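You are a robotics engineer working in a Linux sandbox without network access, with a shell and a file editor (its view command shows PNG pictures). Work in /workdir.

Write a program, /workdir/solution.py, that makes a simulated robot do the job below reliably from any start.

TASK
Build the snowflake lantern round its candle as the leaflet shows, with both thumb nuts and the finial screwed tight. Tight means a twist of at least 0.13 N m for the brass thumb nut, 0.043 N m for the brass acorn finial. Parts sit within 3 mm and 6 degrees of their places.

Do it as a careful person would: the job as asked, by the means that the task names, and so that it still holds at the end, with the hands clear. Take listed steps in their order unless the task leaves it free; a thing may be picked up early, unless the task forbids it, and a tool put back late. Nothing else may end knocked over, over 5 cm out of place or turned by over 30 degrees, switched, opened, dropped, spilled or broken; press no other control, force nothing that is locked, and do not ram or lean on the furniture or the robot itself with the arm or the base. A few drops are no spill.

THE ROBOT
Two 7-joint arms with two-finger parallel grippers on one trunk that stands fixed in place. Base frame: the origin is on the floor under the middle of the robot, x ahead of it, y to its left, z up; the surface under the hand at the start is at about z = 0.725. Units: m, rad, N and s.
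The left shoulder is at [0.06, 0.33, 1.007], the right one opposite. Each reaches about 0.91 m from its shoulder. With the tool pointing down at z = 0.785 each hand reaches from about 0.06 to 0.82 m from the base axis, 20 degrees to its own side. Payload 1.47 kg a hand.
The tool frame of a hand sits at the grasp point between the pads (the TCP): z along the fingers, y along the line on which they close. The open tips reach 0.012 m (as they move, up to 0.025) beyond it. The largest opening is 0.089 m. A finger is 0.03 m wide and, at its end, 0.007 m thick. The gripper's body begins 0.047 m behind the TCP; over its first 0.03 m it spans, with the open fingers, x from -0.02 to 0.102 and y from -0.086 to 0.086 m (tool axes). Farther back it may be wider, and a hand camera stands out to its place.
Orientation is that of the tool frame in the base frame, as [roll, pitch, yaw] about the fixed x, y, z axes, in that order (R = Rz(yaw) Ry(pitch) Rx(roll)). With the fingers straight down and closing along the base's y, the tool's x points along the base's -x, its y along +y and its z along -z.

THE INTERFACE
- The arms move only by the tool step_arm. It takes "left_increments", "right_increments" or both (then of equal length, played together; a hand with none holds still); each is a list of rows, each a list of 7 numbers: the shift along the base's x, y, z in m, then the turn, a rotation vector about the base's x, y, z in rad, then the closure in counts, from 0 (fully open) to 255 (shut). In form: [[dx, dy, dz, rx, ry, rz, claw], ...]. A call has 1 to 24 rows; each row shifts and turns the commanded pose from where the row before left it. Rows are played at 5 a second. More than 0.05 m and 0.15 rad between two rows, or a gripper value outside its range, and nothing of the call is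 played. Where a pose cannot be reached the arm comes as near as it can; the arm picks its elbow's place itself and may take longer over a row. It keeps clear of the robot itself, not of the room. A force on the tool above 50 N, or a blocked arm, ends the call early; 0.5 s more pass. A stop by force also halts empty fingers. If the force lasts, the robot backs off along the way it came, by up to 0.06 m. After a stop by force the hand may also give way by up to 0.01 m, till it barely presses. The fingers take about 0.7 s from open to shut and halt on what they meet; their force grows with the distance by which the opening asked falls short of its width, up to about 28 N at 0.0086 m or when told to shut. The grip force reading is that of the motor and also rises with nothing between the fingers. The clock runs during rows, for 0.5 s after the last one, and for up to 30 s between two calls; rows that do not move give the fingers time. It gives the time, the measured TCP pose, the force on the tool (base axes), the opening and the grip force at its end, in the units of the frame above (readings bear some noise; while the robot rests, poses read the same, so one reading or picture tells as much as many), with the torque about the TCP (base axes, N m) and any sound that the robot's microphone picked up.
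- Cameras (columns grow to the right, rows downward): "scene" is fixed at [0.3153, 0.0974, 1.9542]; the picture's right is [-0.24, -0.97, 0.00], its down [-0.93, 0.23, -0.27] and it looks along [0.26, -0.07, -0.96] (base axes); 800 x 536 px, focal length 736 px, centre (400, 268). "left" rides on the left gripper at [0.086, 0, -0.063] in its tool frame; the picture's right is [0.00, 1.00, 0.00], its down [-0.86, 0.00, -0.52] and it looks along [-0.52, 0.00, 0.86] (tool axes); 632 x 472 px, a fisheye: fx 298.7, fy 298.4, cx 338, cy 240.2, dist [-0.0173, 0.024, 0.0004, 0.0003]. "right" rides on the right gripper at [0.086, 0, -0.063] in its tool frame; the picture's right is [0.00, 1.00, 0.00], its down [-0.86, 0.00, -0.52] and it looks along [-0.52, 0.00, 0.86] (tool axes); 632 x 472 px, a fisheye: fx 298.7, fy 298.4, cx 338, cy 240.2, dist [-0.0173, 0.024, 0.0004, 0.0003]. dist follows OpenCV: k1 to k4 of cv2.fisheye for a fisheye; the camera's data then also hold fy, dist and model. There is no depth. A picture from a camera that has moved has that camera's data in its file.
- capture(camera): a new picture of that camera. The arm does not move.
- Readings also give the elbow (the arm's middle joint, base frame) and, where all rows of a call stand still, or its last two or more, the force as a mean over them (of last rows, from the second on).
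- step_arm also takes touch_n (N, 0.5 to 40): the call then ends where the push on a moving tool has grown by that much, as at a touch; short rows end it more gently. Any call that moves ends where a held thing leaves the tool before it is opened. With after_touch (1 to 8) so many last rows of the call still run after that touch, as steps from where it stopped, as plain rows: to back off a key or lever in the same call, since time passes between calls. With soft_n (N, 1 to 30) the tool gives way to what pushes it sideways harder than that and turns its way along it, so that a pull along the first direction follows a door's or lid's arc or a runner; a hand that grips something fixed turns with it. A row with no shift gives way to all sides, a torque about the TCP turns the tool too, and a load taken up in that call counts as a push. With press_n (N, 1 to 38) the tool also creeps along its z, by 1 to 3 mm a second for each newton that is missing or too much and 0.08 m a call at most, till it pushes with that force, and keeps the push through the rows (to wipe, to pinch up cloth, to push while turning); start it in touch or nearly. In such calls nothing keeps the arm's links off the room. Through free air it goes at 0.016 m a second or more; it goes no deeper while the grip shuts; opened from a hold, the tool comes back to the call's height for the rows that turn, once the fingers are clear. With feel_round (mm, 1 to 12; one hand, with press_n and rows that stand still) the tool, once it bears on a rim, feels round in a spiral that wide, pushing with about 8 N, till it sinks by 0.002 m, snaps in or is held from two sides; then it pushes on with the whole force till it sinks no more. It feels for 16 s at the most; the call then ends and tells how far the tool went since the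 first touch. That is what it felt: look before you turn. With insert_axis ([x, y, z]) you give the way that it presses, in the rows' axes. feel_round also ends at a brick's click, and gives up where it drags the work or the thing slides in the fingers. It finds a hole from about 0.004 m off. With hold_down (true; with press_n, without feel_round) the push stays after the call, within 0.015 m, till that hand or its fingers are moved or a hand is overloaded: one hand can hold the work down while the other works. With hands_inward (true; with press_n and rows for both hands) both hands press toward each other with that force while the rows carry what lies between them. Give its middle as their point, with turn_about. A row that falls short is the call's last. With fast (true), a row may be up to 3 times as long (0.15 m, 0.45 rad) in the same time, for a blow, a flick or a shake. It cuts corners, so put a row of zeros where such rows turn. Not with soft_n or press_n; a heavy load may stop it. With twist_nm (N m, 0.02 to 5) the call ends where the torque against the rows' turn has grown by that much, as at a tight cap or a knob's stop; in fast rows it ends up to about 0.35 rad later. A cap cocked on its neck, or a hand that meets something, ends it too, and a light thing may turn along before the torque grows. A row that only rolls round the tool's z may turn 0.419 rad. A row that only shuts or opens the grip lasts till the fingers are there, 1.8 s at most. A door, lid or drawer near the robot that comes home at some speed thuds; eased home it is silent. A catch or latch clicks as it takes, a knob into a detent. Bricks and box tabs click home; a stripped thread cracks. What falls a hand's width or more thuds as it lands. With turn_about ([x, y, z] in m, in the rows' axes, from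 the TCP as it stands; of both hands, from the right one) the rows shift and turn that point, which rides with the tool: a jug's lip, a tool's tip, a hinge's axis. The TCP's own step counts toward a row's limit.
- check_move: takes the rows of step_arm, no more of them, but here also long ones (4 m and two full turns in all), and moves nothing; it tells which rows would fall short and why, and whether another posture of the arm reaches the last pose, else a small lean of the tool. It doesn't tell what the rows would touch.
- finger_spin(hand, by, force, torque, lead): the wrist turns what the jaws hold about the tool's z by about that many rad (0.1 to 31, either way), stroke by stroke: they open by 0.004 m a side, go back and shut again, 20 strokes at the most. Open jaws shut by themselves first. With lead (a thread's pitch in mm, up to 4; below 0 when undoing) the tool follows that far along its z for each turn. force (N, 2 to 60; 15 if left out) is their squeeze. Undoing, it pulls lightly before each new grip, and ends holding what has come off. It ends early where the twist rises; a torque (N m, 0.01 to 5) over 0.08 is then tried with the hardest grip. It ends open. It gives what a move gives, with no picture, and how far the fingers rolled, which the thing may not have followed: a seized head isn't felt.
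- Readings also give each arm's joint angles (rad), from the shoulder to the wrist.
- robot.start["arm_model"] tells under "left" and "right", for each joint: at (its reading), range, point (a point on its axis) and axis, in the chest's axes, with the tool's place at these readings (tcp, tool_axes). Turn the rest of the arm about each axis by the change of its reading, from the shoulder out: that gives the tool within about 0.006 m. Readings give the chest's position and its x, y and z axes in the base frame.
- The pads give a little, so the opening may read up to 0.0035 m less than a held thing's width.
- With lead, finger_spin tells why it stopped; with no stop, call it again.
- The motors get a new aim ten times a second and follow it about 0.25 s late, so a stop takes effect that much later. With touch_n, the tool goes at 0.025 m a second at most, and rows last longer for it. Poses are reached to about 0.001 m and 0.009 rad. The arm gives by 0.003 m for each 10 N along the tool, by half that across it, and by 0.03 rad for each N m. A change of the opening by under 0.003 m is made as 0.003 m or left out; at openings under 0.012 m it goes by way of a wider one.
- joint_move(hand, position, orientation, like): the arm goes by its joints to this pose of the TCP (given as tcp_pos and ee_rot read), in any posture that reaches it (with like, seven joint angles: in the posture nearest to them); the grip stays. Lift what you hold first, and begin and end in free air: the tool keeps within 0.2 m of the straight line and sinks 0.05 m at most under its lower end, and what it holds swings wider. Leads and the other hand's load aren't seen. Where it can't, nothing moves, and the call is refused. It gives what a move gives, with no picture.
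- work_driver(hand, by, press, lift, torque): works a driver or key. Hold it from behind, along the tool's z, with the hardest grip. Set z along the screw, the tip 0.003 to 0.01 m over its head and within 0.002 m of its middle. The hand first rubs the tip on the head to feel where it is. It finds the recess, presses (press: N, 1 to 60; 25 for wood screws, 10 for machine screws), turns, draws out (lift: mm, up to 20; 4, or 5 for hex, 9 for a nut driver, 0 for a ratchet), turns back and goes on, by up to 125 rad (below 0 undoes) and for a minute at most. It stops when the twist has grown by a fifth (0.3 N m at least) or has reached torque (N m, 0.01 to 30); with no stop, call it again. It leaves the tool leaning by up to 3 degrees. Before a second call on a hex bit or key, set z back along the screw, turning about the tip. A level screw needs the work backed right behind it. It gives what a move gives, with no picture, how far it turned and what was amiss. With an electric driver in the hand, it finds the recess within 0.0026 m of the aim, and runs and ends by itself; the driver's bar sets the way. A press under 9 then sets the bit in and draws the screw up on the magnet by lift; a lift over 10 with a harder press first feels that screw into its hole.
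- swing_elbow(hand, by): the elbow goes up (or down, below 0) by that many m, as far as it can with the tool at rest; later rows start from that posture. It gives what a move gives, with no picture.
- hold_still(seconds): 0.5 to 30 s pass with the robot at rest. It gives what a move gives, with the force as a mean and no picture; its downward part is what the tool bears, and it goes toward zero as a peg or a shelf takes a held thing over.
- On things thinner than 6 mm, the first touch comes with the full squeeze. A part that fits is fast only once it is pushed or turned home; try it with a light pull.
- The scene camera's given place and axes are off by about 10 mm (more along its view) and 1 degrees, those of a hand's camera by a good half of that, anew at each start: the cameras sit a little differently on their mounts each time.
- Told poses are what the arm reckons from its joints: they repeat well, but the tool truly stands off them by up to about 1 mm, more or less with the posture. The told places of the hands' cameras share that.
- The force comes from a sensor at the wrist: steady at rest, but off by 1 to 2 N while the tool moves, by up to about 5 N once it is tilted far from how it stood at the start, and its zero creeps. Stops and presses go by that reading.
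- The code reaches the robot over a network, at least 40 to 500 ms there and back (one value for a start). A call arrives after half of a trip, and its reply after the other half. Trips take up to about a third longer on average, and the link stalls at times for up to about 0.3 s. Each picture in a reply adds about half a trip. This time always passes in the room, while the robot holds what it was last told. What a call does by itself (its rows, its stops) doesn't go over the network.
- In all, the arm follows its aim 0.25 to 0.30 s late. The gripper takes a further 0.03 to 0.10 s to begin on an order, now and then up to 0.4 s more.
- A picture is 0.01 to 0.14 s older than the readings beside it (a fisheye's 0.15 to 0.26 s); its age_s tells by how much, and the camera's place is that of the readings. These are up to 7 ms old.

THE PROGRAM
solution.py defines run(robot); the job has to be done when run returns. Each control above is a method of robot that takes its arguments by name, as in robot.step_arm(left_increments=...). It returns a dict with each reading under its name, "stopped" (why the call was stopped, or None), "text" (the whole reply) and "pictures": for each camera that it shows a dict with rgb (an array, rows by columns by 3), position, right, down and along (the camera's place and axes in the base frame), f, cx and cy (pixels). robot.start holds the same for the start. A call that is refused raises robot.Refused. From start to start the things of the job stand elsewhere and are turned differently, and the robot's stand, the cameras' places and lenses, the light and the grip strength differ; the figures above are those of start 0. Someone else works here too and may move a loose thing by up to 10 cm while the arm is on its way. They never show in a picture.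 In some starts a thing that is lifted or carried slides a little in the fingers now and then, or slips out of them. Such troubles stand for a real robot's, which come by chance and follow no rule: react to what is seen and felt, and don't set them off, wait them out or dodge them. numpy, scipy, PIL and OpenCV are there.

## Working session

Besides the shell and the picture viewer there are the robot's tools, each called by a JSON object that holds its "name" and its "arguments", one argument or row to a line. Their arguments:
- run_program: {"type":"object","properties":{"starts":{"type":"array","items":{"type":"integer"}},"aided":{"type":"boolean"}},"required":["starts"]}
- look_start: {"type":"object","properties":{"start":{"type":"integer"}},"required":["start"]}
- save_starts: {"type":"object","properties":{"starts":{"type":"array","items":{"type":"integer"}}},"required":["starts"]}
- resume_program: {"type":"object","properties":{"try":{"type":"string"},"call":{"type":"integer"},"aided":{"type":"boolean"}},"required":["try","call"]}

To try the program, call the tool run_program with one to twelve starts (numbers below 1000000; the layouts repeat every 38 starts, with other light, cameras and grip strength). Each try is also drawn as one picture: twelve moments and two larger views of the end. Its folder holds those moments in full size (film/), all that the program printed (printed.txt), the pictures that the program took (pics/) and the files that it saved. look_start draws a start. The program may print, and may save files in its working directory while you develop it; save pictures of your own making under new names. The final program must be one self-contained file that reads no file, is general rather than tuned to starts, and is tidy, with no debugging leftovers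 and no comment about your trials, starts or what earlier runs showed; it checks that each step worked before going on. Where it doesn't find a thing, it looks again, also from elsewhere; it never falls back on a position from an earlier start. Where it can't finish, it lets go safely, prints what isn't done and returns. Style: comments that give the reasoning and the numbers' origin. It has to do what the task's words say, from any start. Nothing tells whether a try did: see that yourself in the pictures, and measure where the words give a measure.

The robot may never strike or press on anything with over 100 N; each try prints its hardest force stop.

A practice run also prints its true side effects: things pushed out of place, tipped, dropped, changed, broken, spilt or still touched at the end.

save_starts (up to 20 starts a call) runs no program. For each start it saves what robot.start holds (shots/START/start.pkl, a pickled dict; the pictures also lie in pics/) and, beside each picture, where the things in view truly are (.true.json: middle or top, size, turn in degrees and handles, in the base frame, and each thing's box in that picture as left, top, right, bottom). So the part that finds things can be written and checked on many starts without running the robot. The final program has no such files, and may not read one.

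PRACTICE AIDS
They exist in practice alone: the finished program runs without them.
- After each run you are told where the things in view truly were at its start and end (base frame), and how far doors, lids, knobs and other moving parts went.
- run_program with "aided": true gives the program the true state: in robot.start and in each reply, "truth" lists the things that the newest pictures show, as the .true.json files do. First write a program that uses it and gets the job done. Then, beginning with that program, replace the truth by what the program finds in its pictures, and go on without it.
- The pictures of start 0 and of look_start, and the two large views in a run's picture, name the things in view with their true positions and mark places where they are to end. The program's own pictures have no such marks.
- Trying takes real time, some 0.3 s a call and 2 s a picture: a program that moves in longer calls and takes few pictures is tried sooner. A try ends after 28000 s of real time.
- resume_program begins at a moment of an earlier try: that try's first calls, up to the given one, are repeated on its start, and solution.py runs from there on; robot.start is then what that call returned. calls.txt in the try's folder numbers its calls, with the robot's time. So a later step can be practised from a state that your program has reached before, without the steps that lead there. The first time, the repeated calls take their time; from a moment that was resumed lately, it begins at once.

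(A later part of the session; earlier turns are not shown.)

View /workdir/view/end075_0.png

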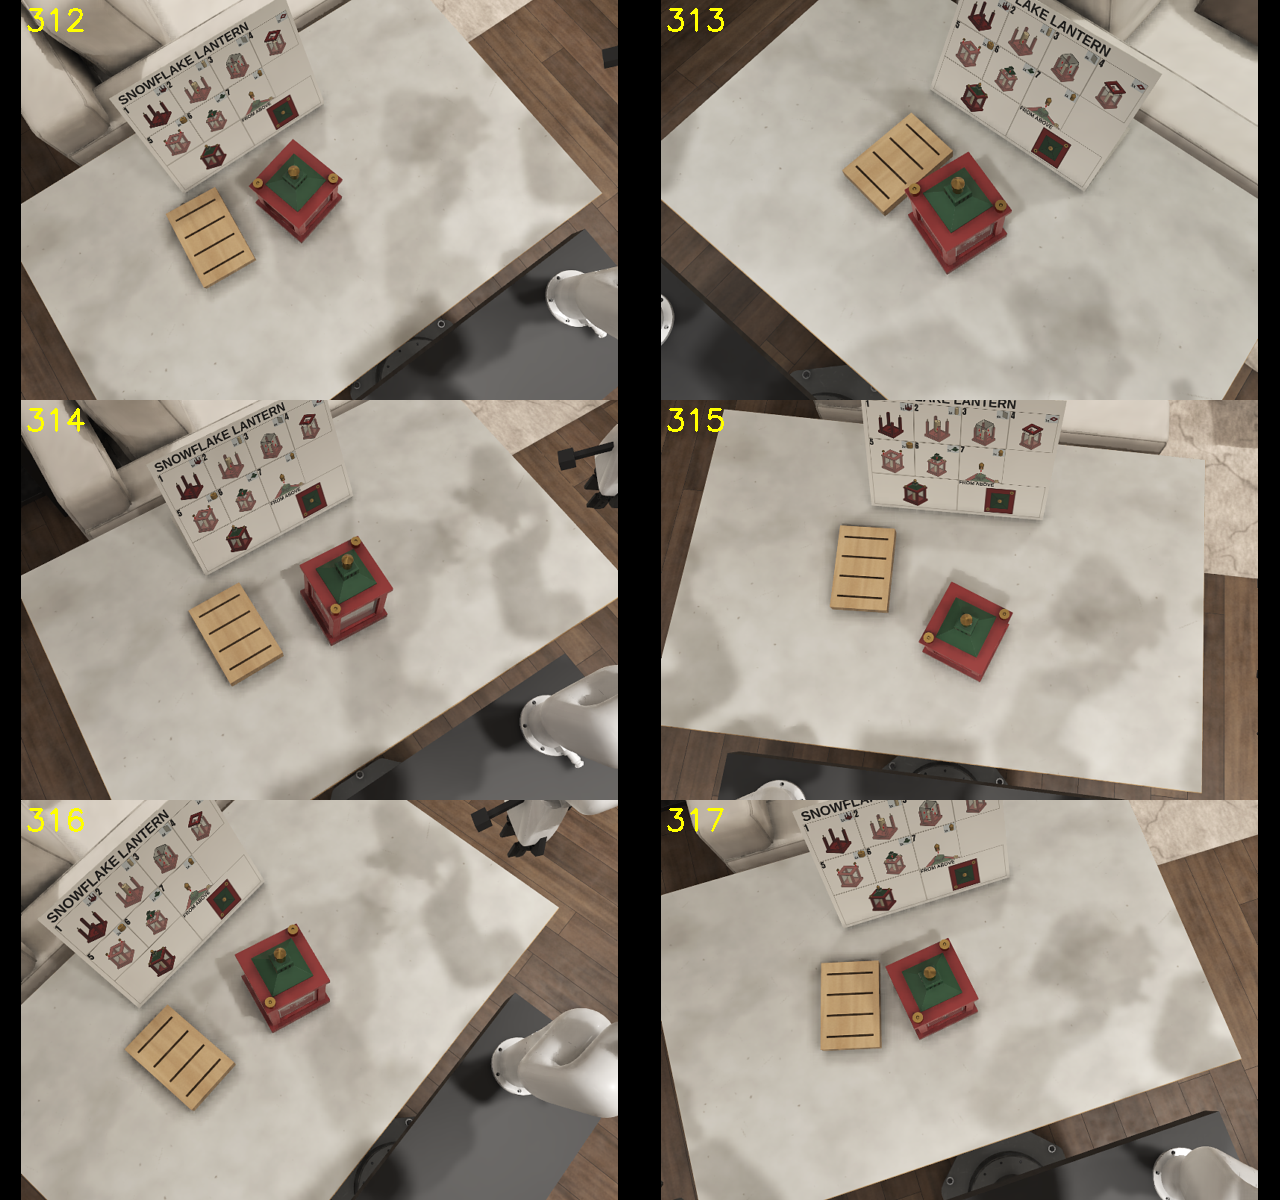

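View /workdir/view/end075_1.png

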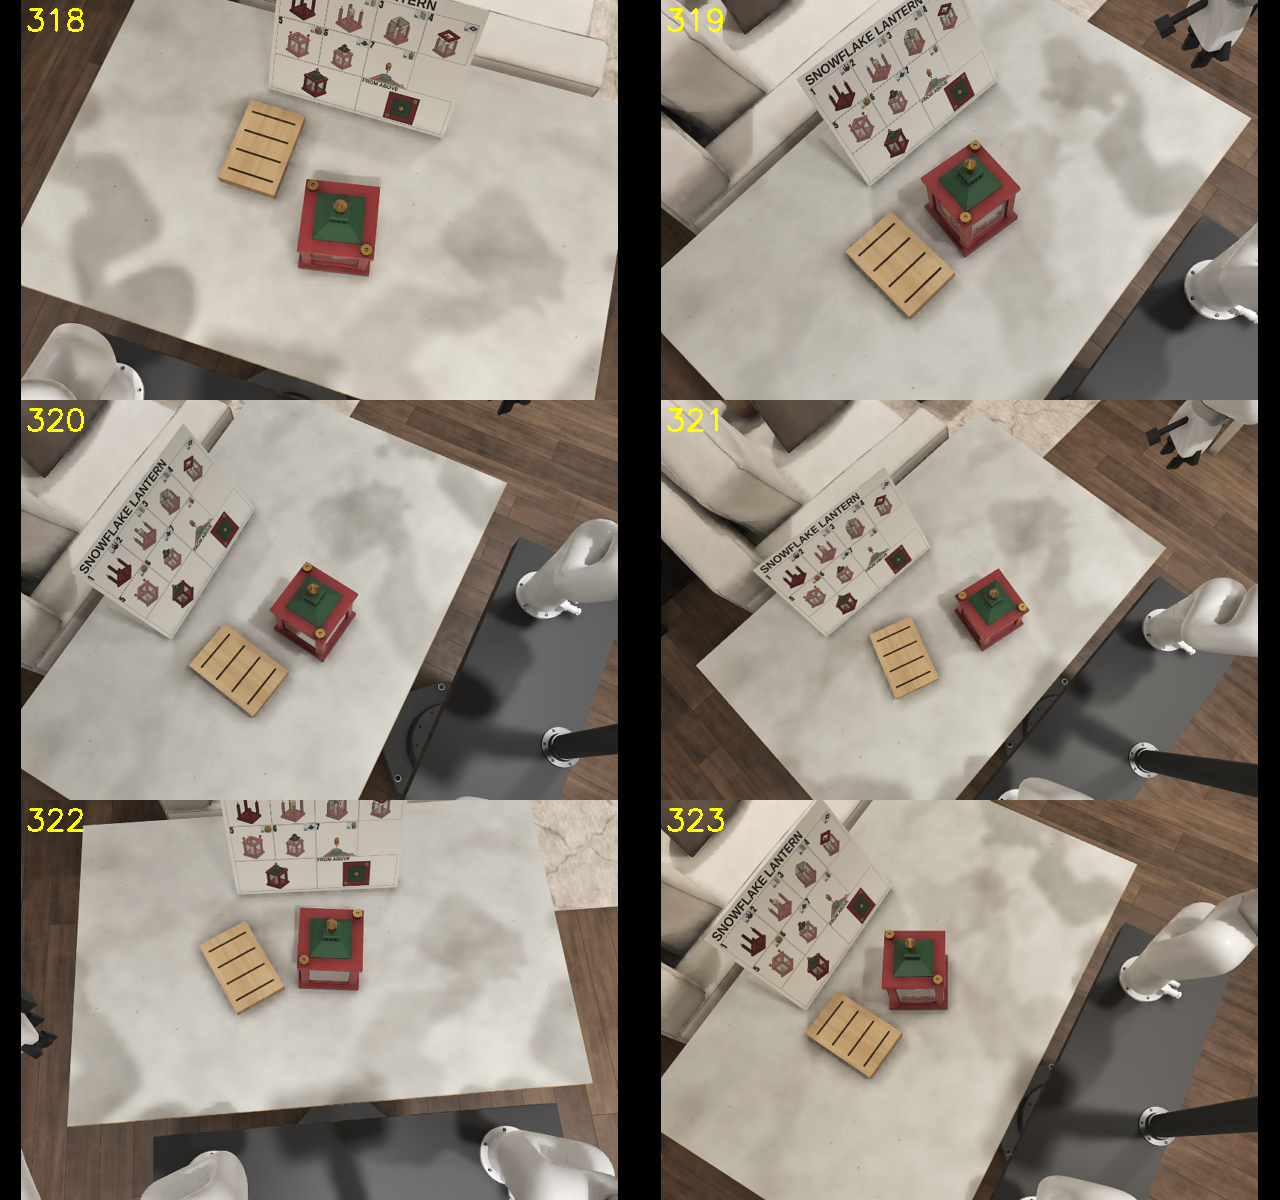

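```bash
cd /workdir && cmp solution.py runs/075_start312/solution.py && echo same && wc -l solution.py && python -m py_compile solution.py && grep -n "open(\|truth\|np.load\|imwrite\|pickle" solution.py | head; ls runs | tail -15
```

```text
same
2159 solution.py
979:    def open(self, opening):
1587:                arm.open(opening)
1765:        arm.open(opening_for(thing, grip))
1797:        arm.open(arm.opening + 0.014)
1821:        arm.open(arm.opening + 0.014)
1950:                arm.open(opening_for(thing, arm.at))
2005:                arm.open(thing.kind.width + 8 * MM)
2041:            arm.open(arm.opening + (8 * MM if self.screwing else 0.014))
2095:                arm.open(arm.opening + 0.014)
072_start309
073_start309
074_start187
075_start312
075_start313
075_start314
075_start315
075_start316
075_start317
075_start318
075_start319
075_start320
075_start321
075_start322
075_start323
```

View /workdir/view/end075_0.png

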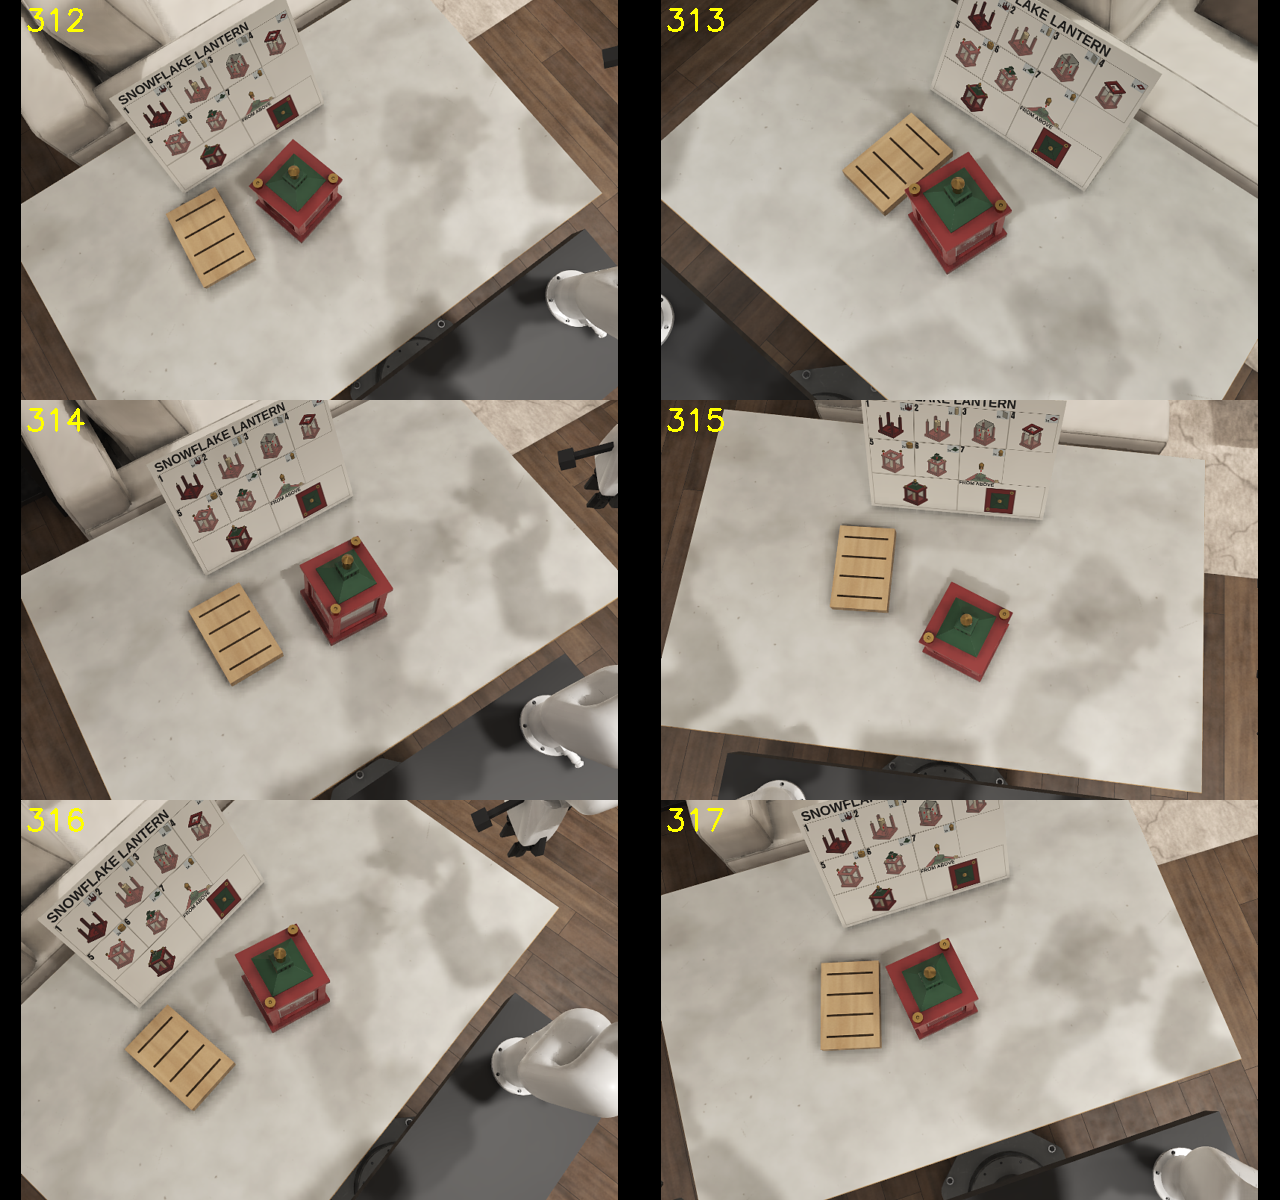

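View /workdir/view/end075_1.png

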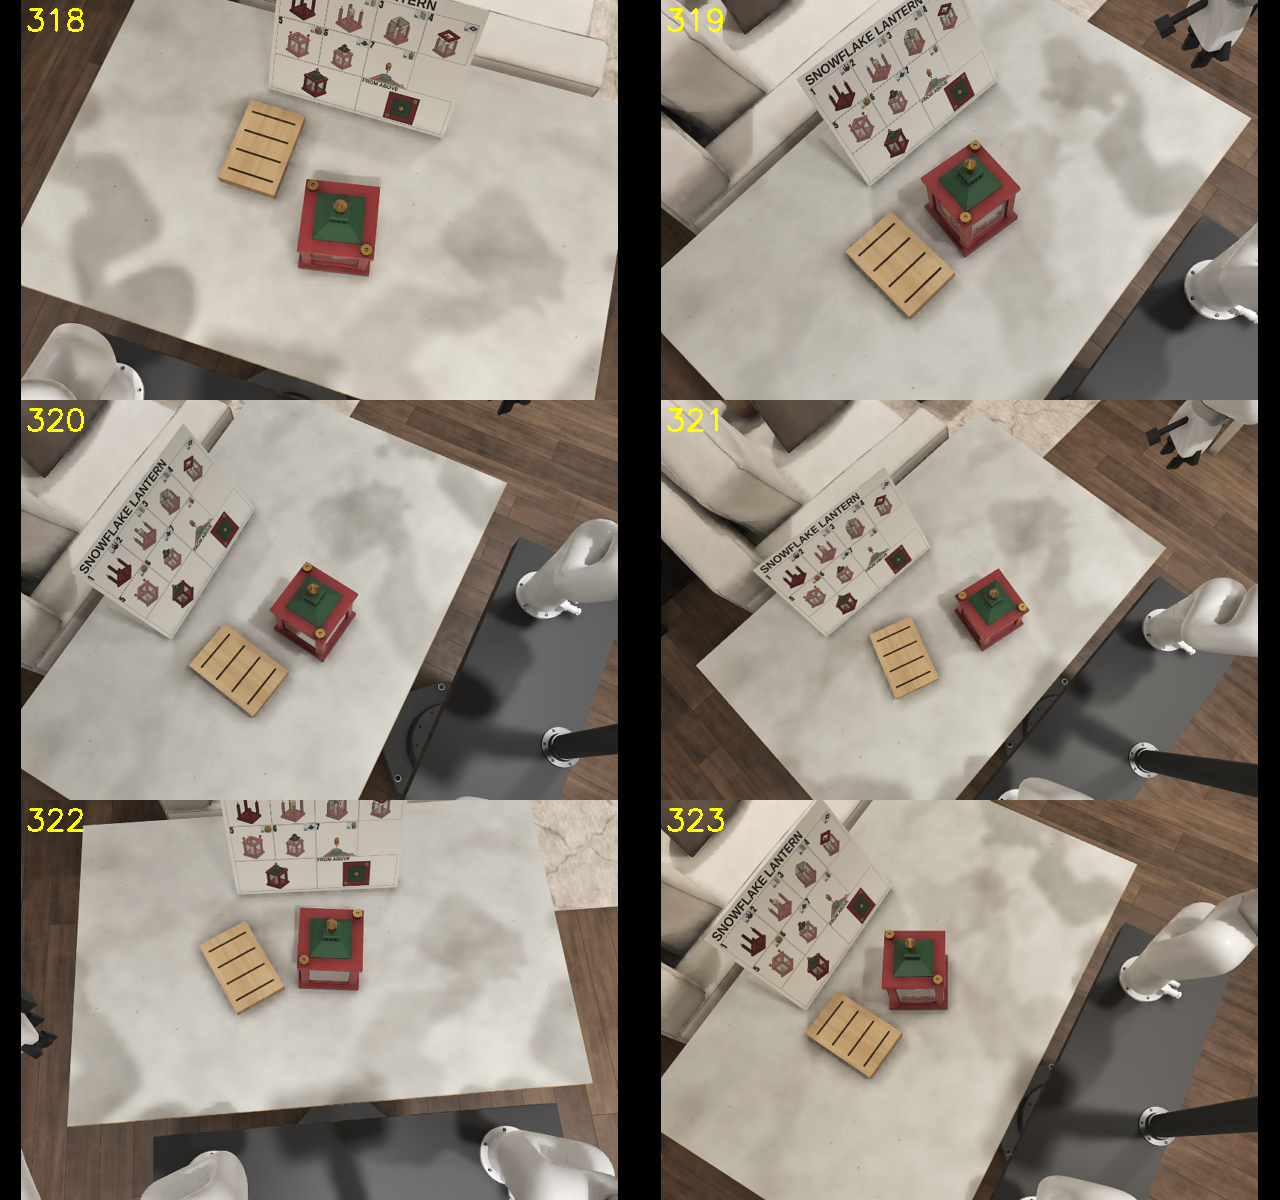

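```bash
cd /workdir && for d in runs/075_start3*; do echo "== $d"; cat $d/printed.txt | cut -c1-200 | tail -25; done
```

```text
== runs/075_start312
All parts are in.
== runs/075_start313
All parts are in.
== runs/075_start314
All parts are in.
== runs/075_start315
Setback: the finial slipped out of the fingers
All parts are in.
== runs/075_start316
All parts are in.
== runs/075_start317
Setback: the rim slipped out of the fingers
Setback: the other nut slipped out of the fingers
All parts are in.
== runs/075_start318
Setback: the candle slipped out of the fingers
Setback: the roof slipped out of the fingers
Setback: the finial slipped out of the fingers
All parts are in.
== runs/075_start319
All parts are in.
== runs/075_start320
All parts are in.
== runs/075_start321
Setback: the pane slipped out of the fingers
All parts are in.
== runs/075_start322
All parts are in.
== runs/075_start323
All parts are in.
```

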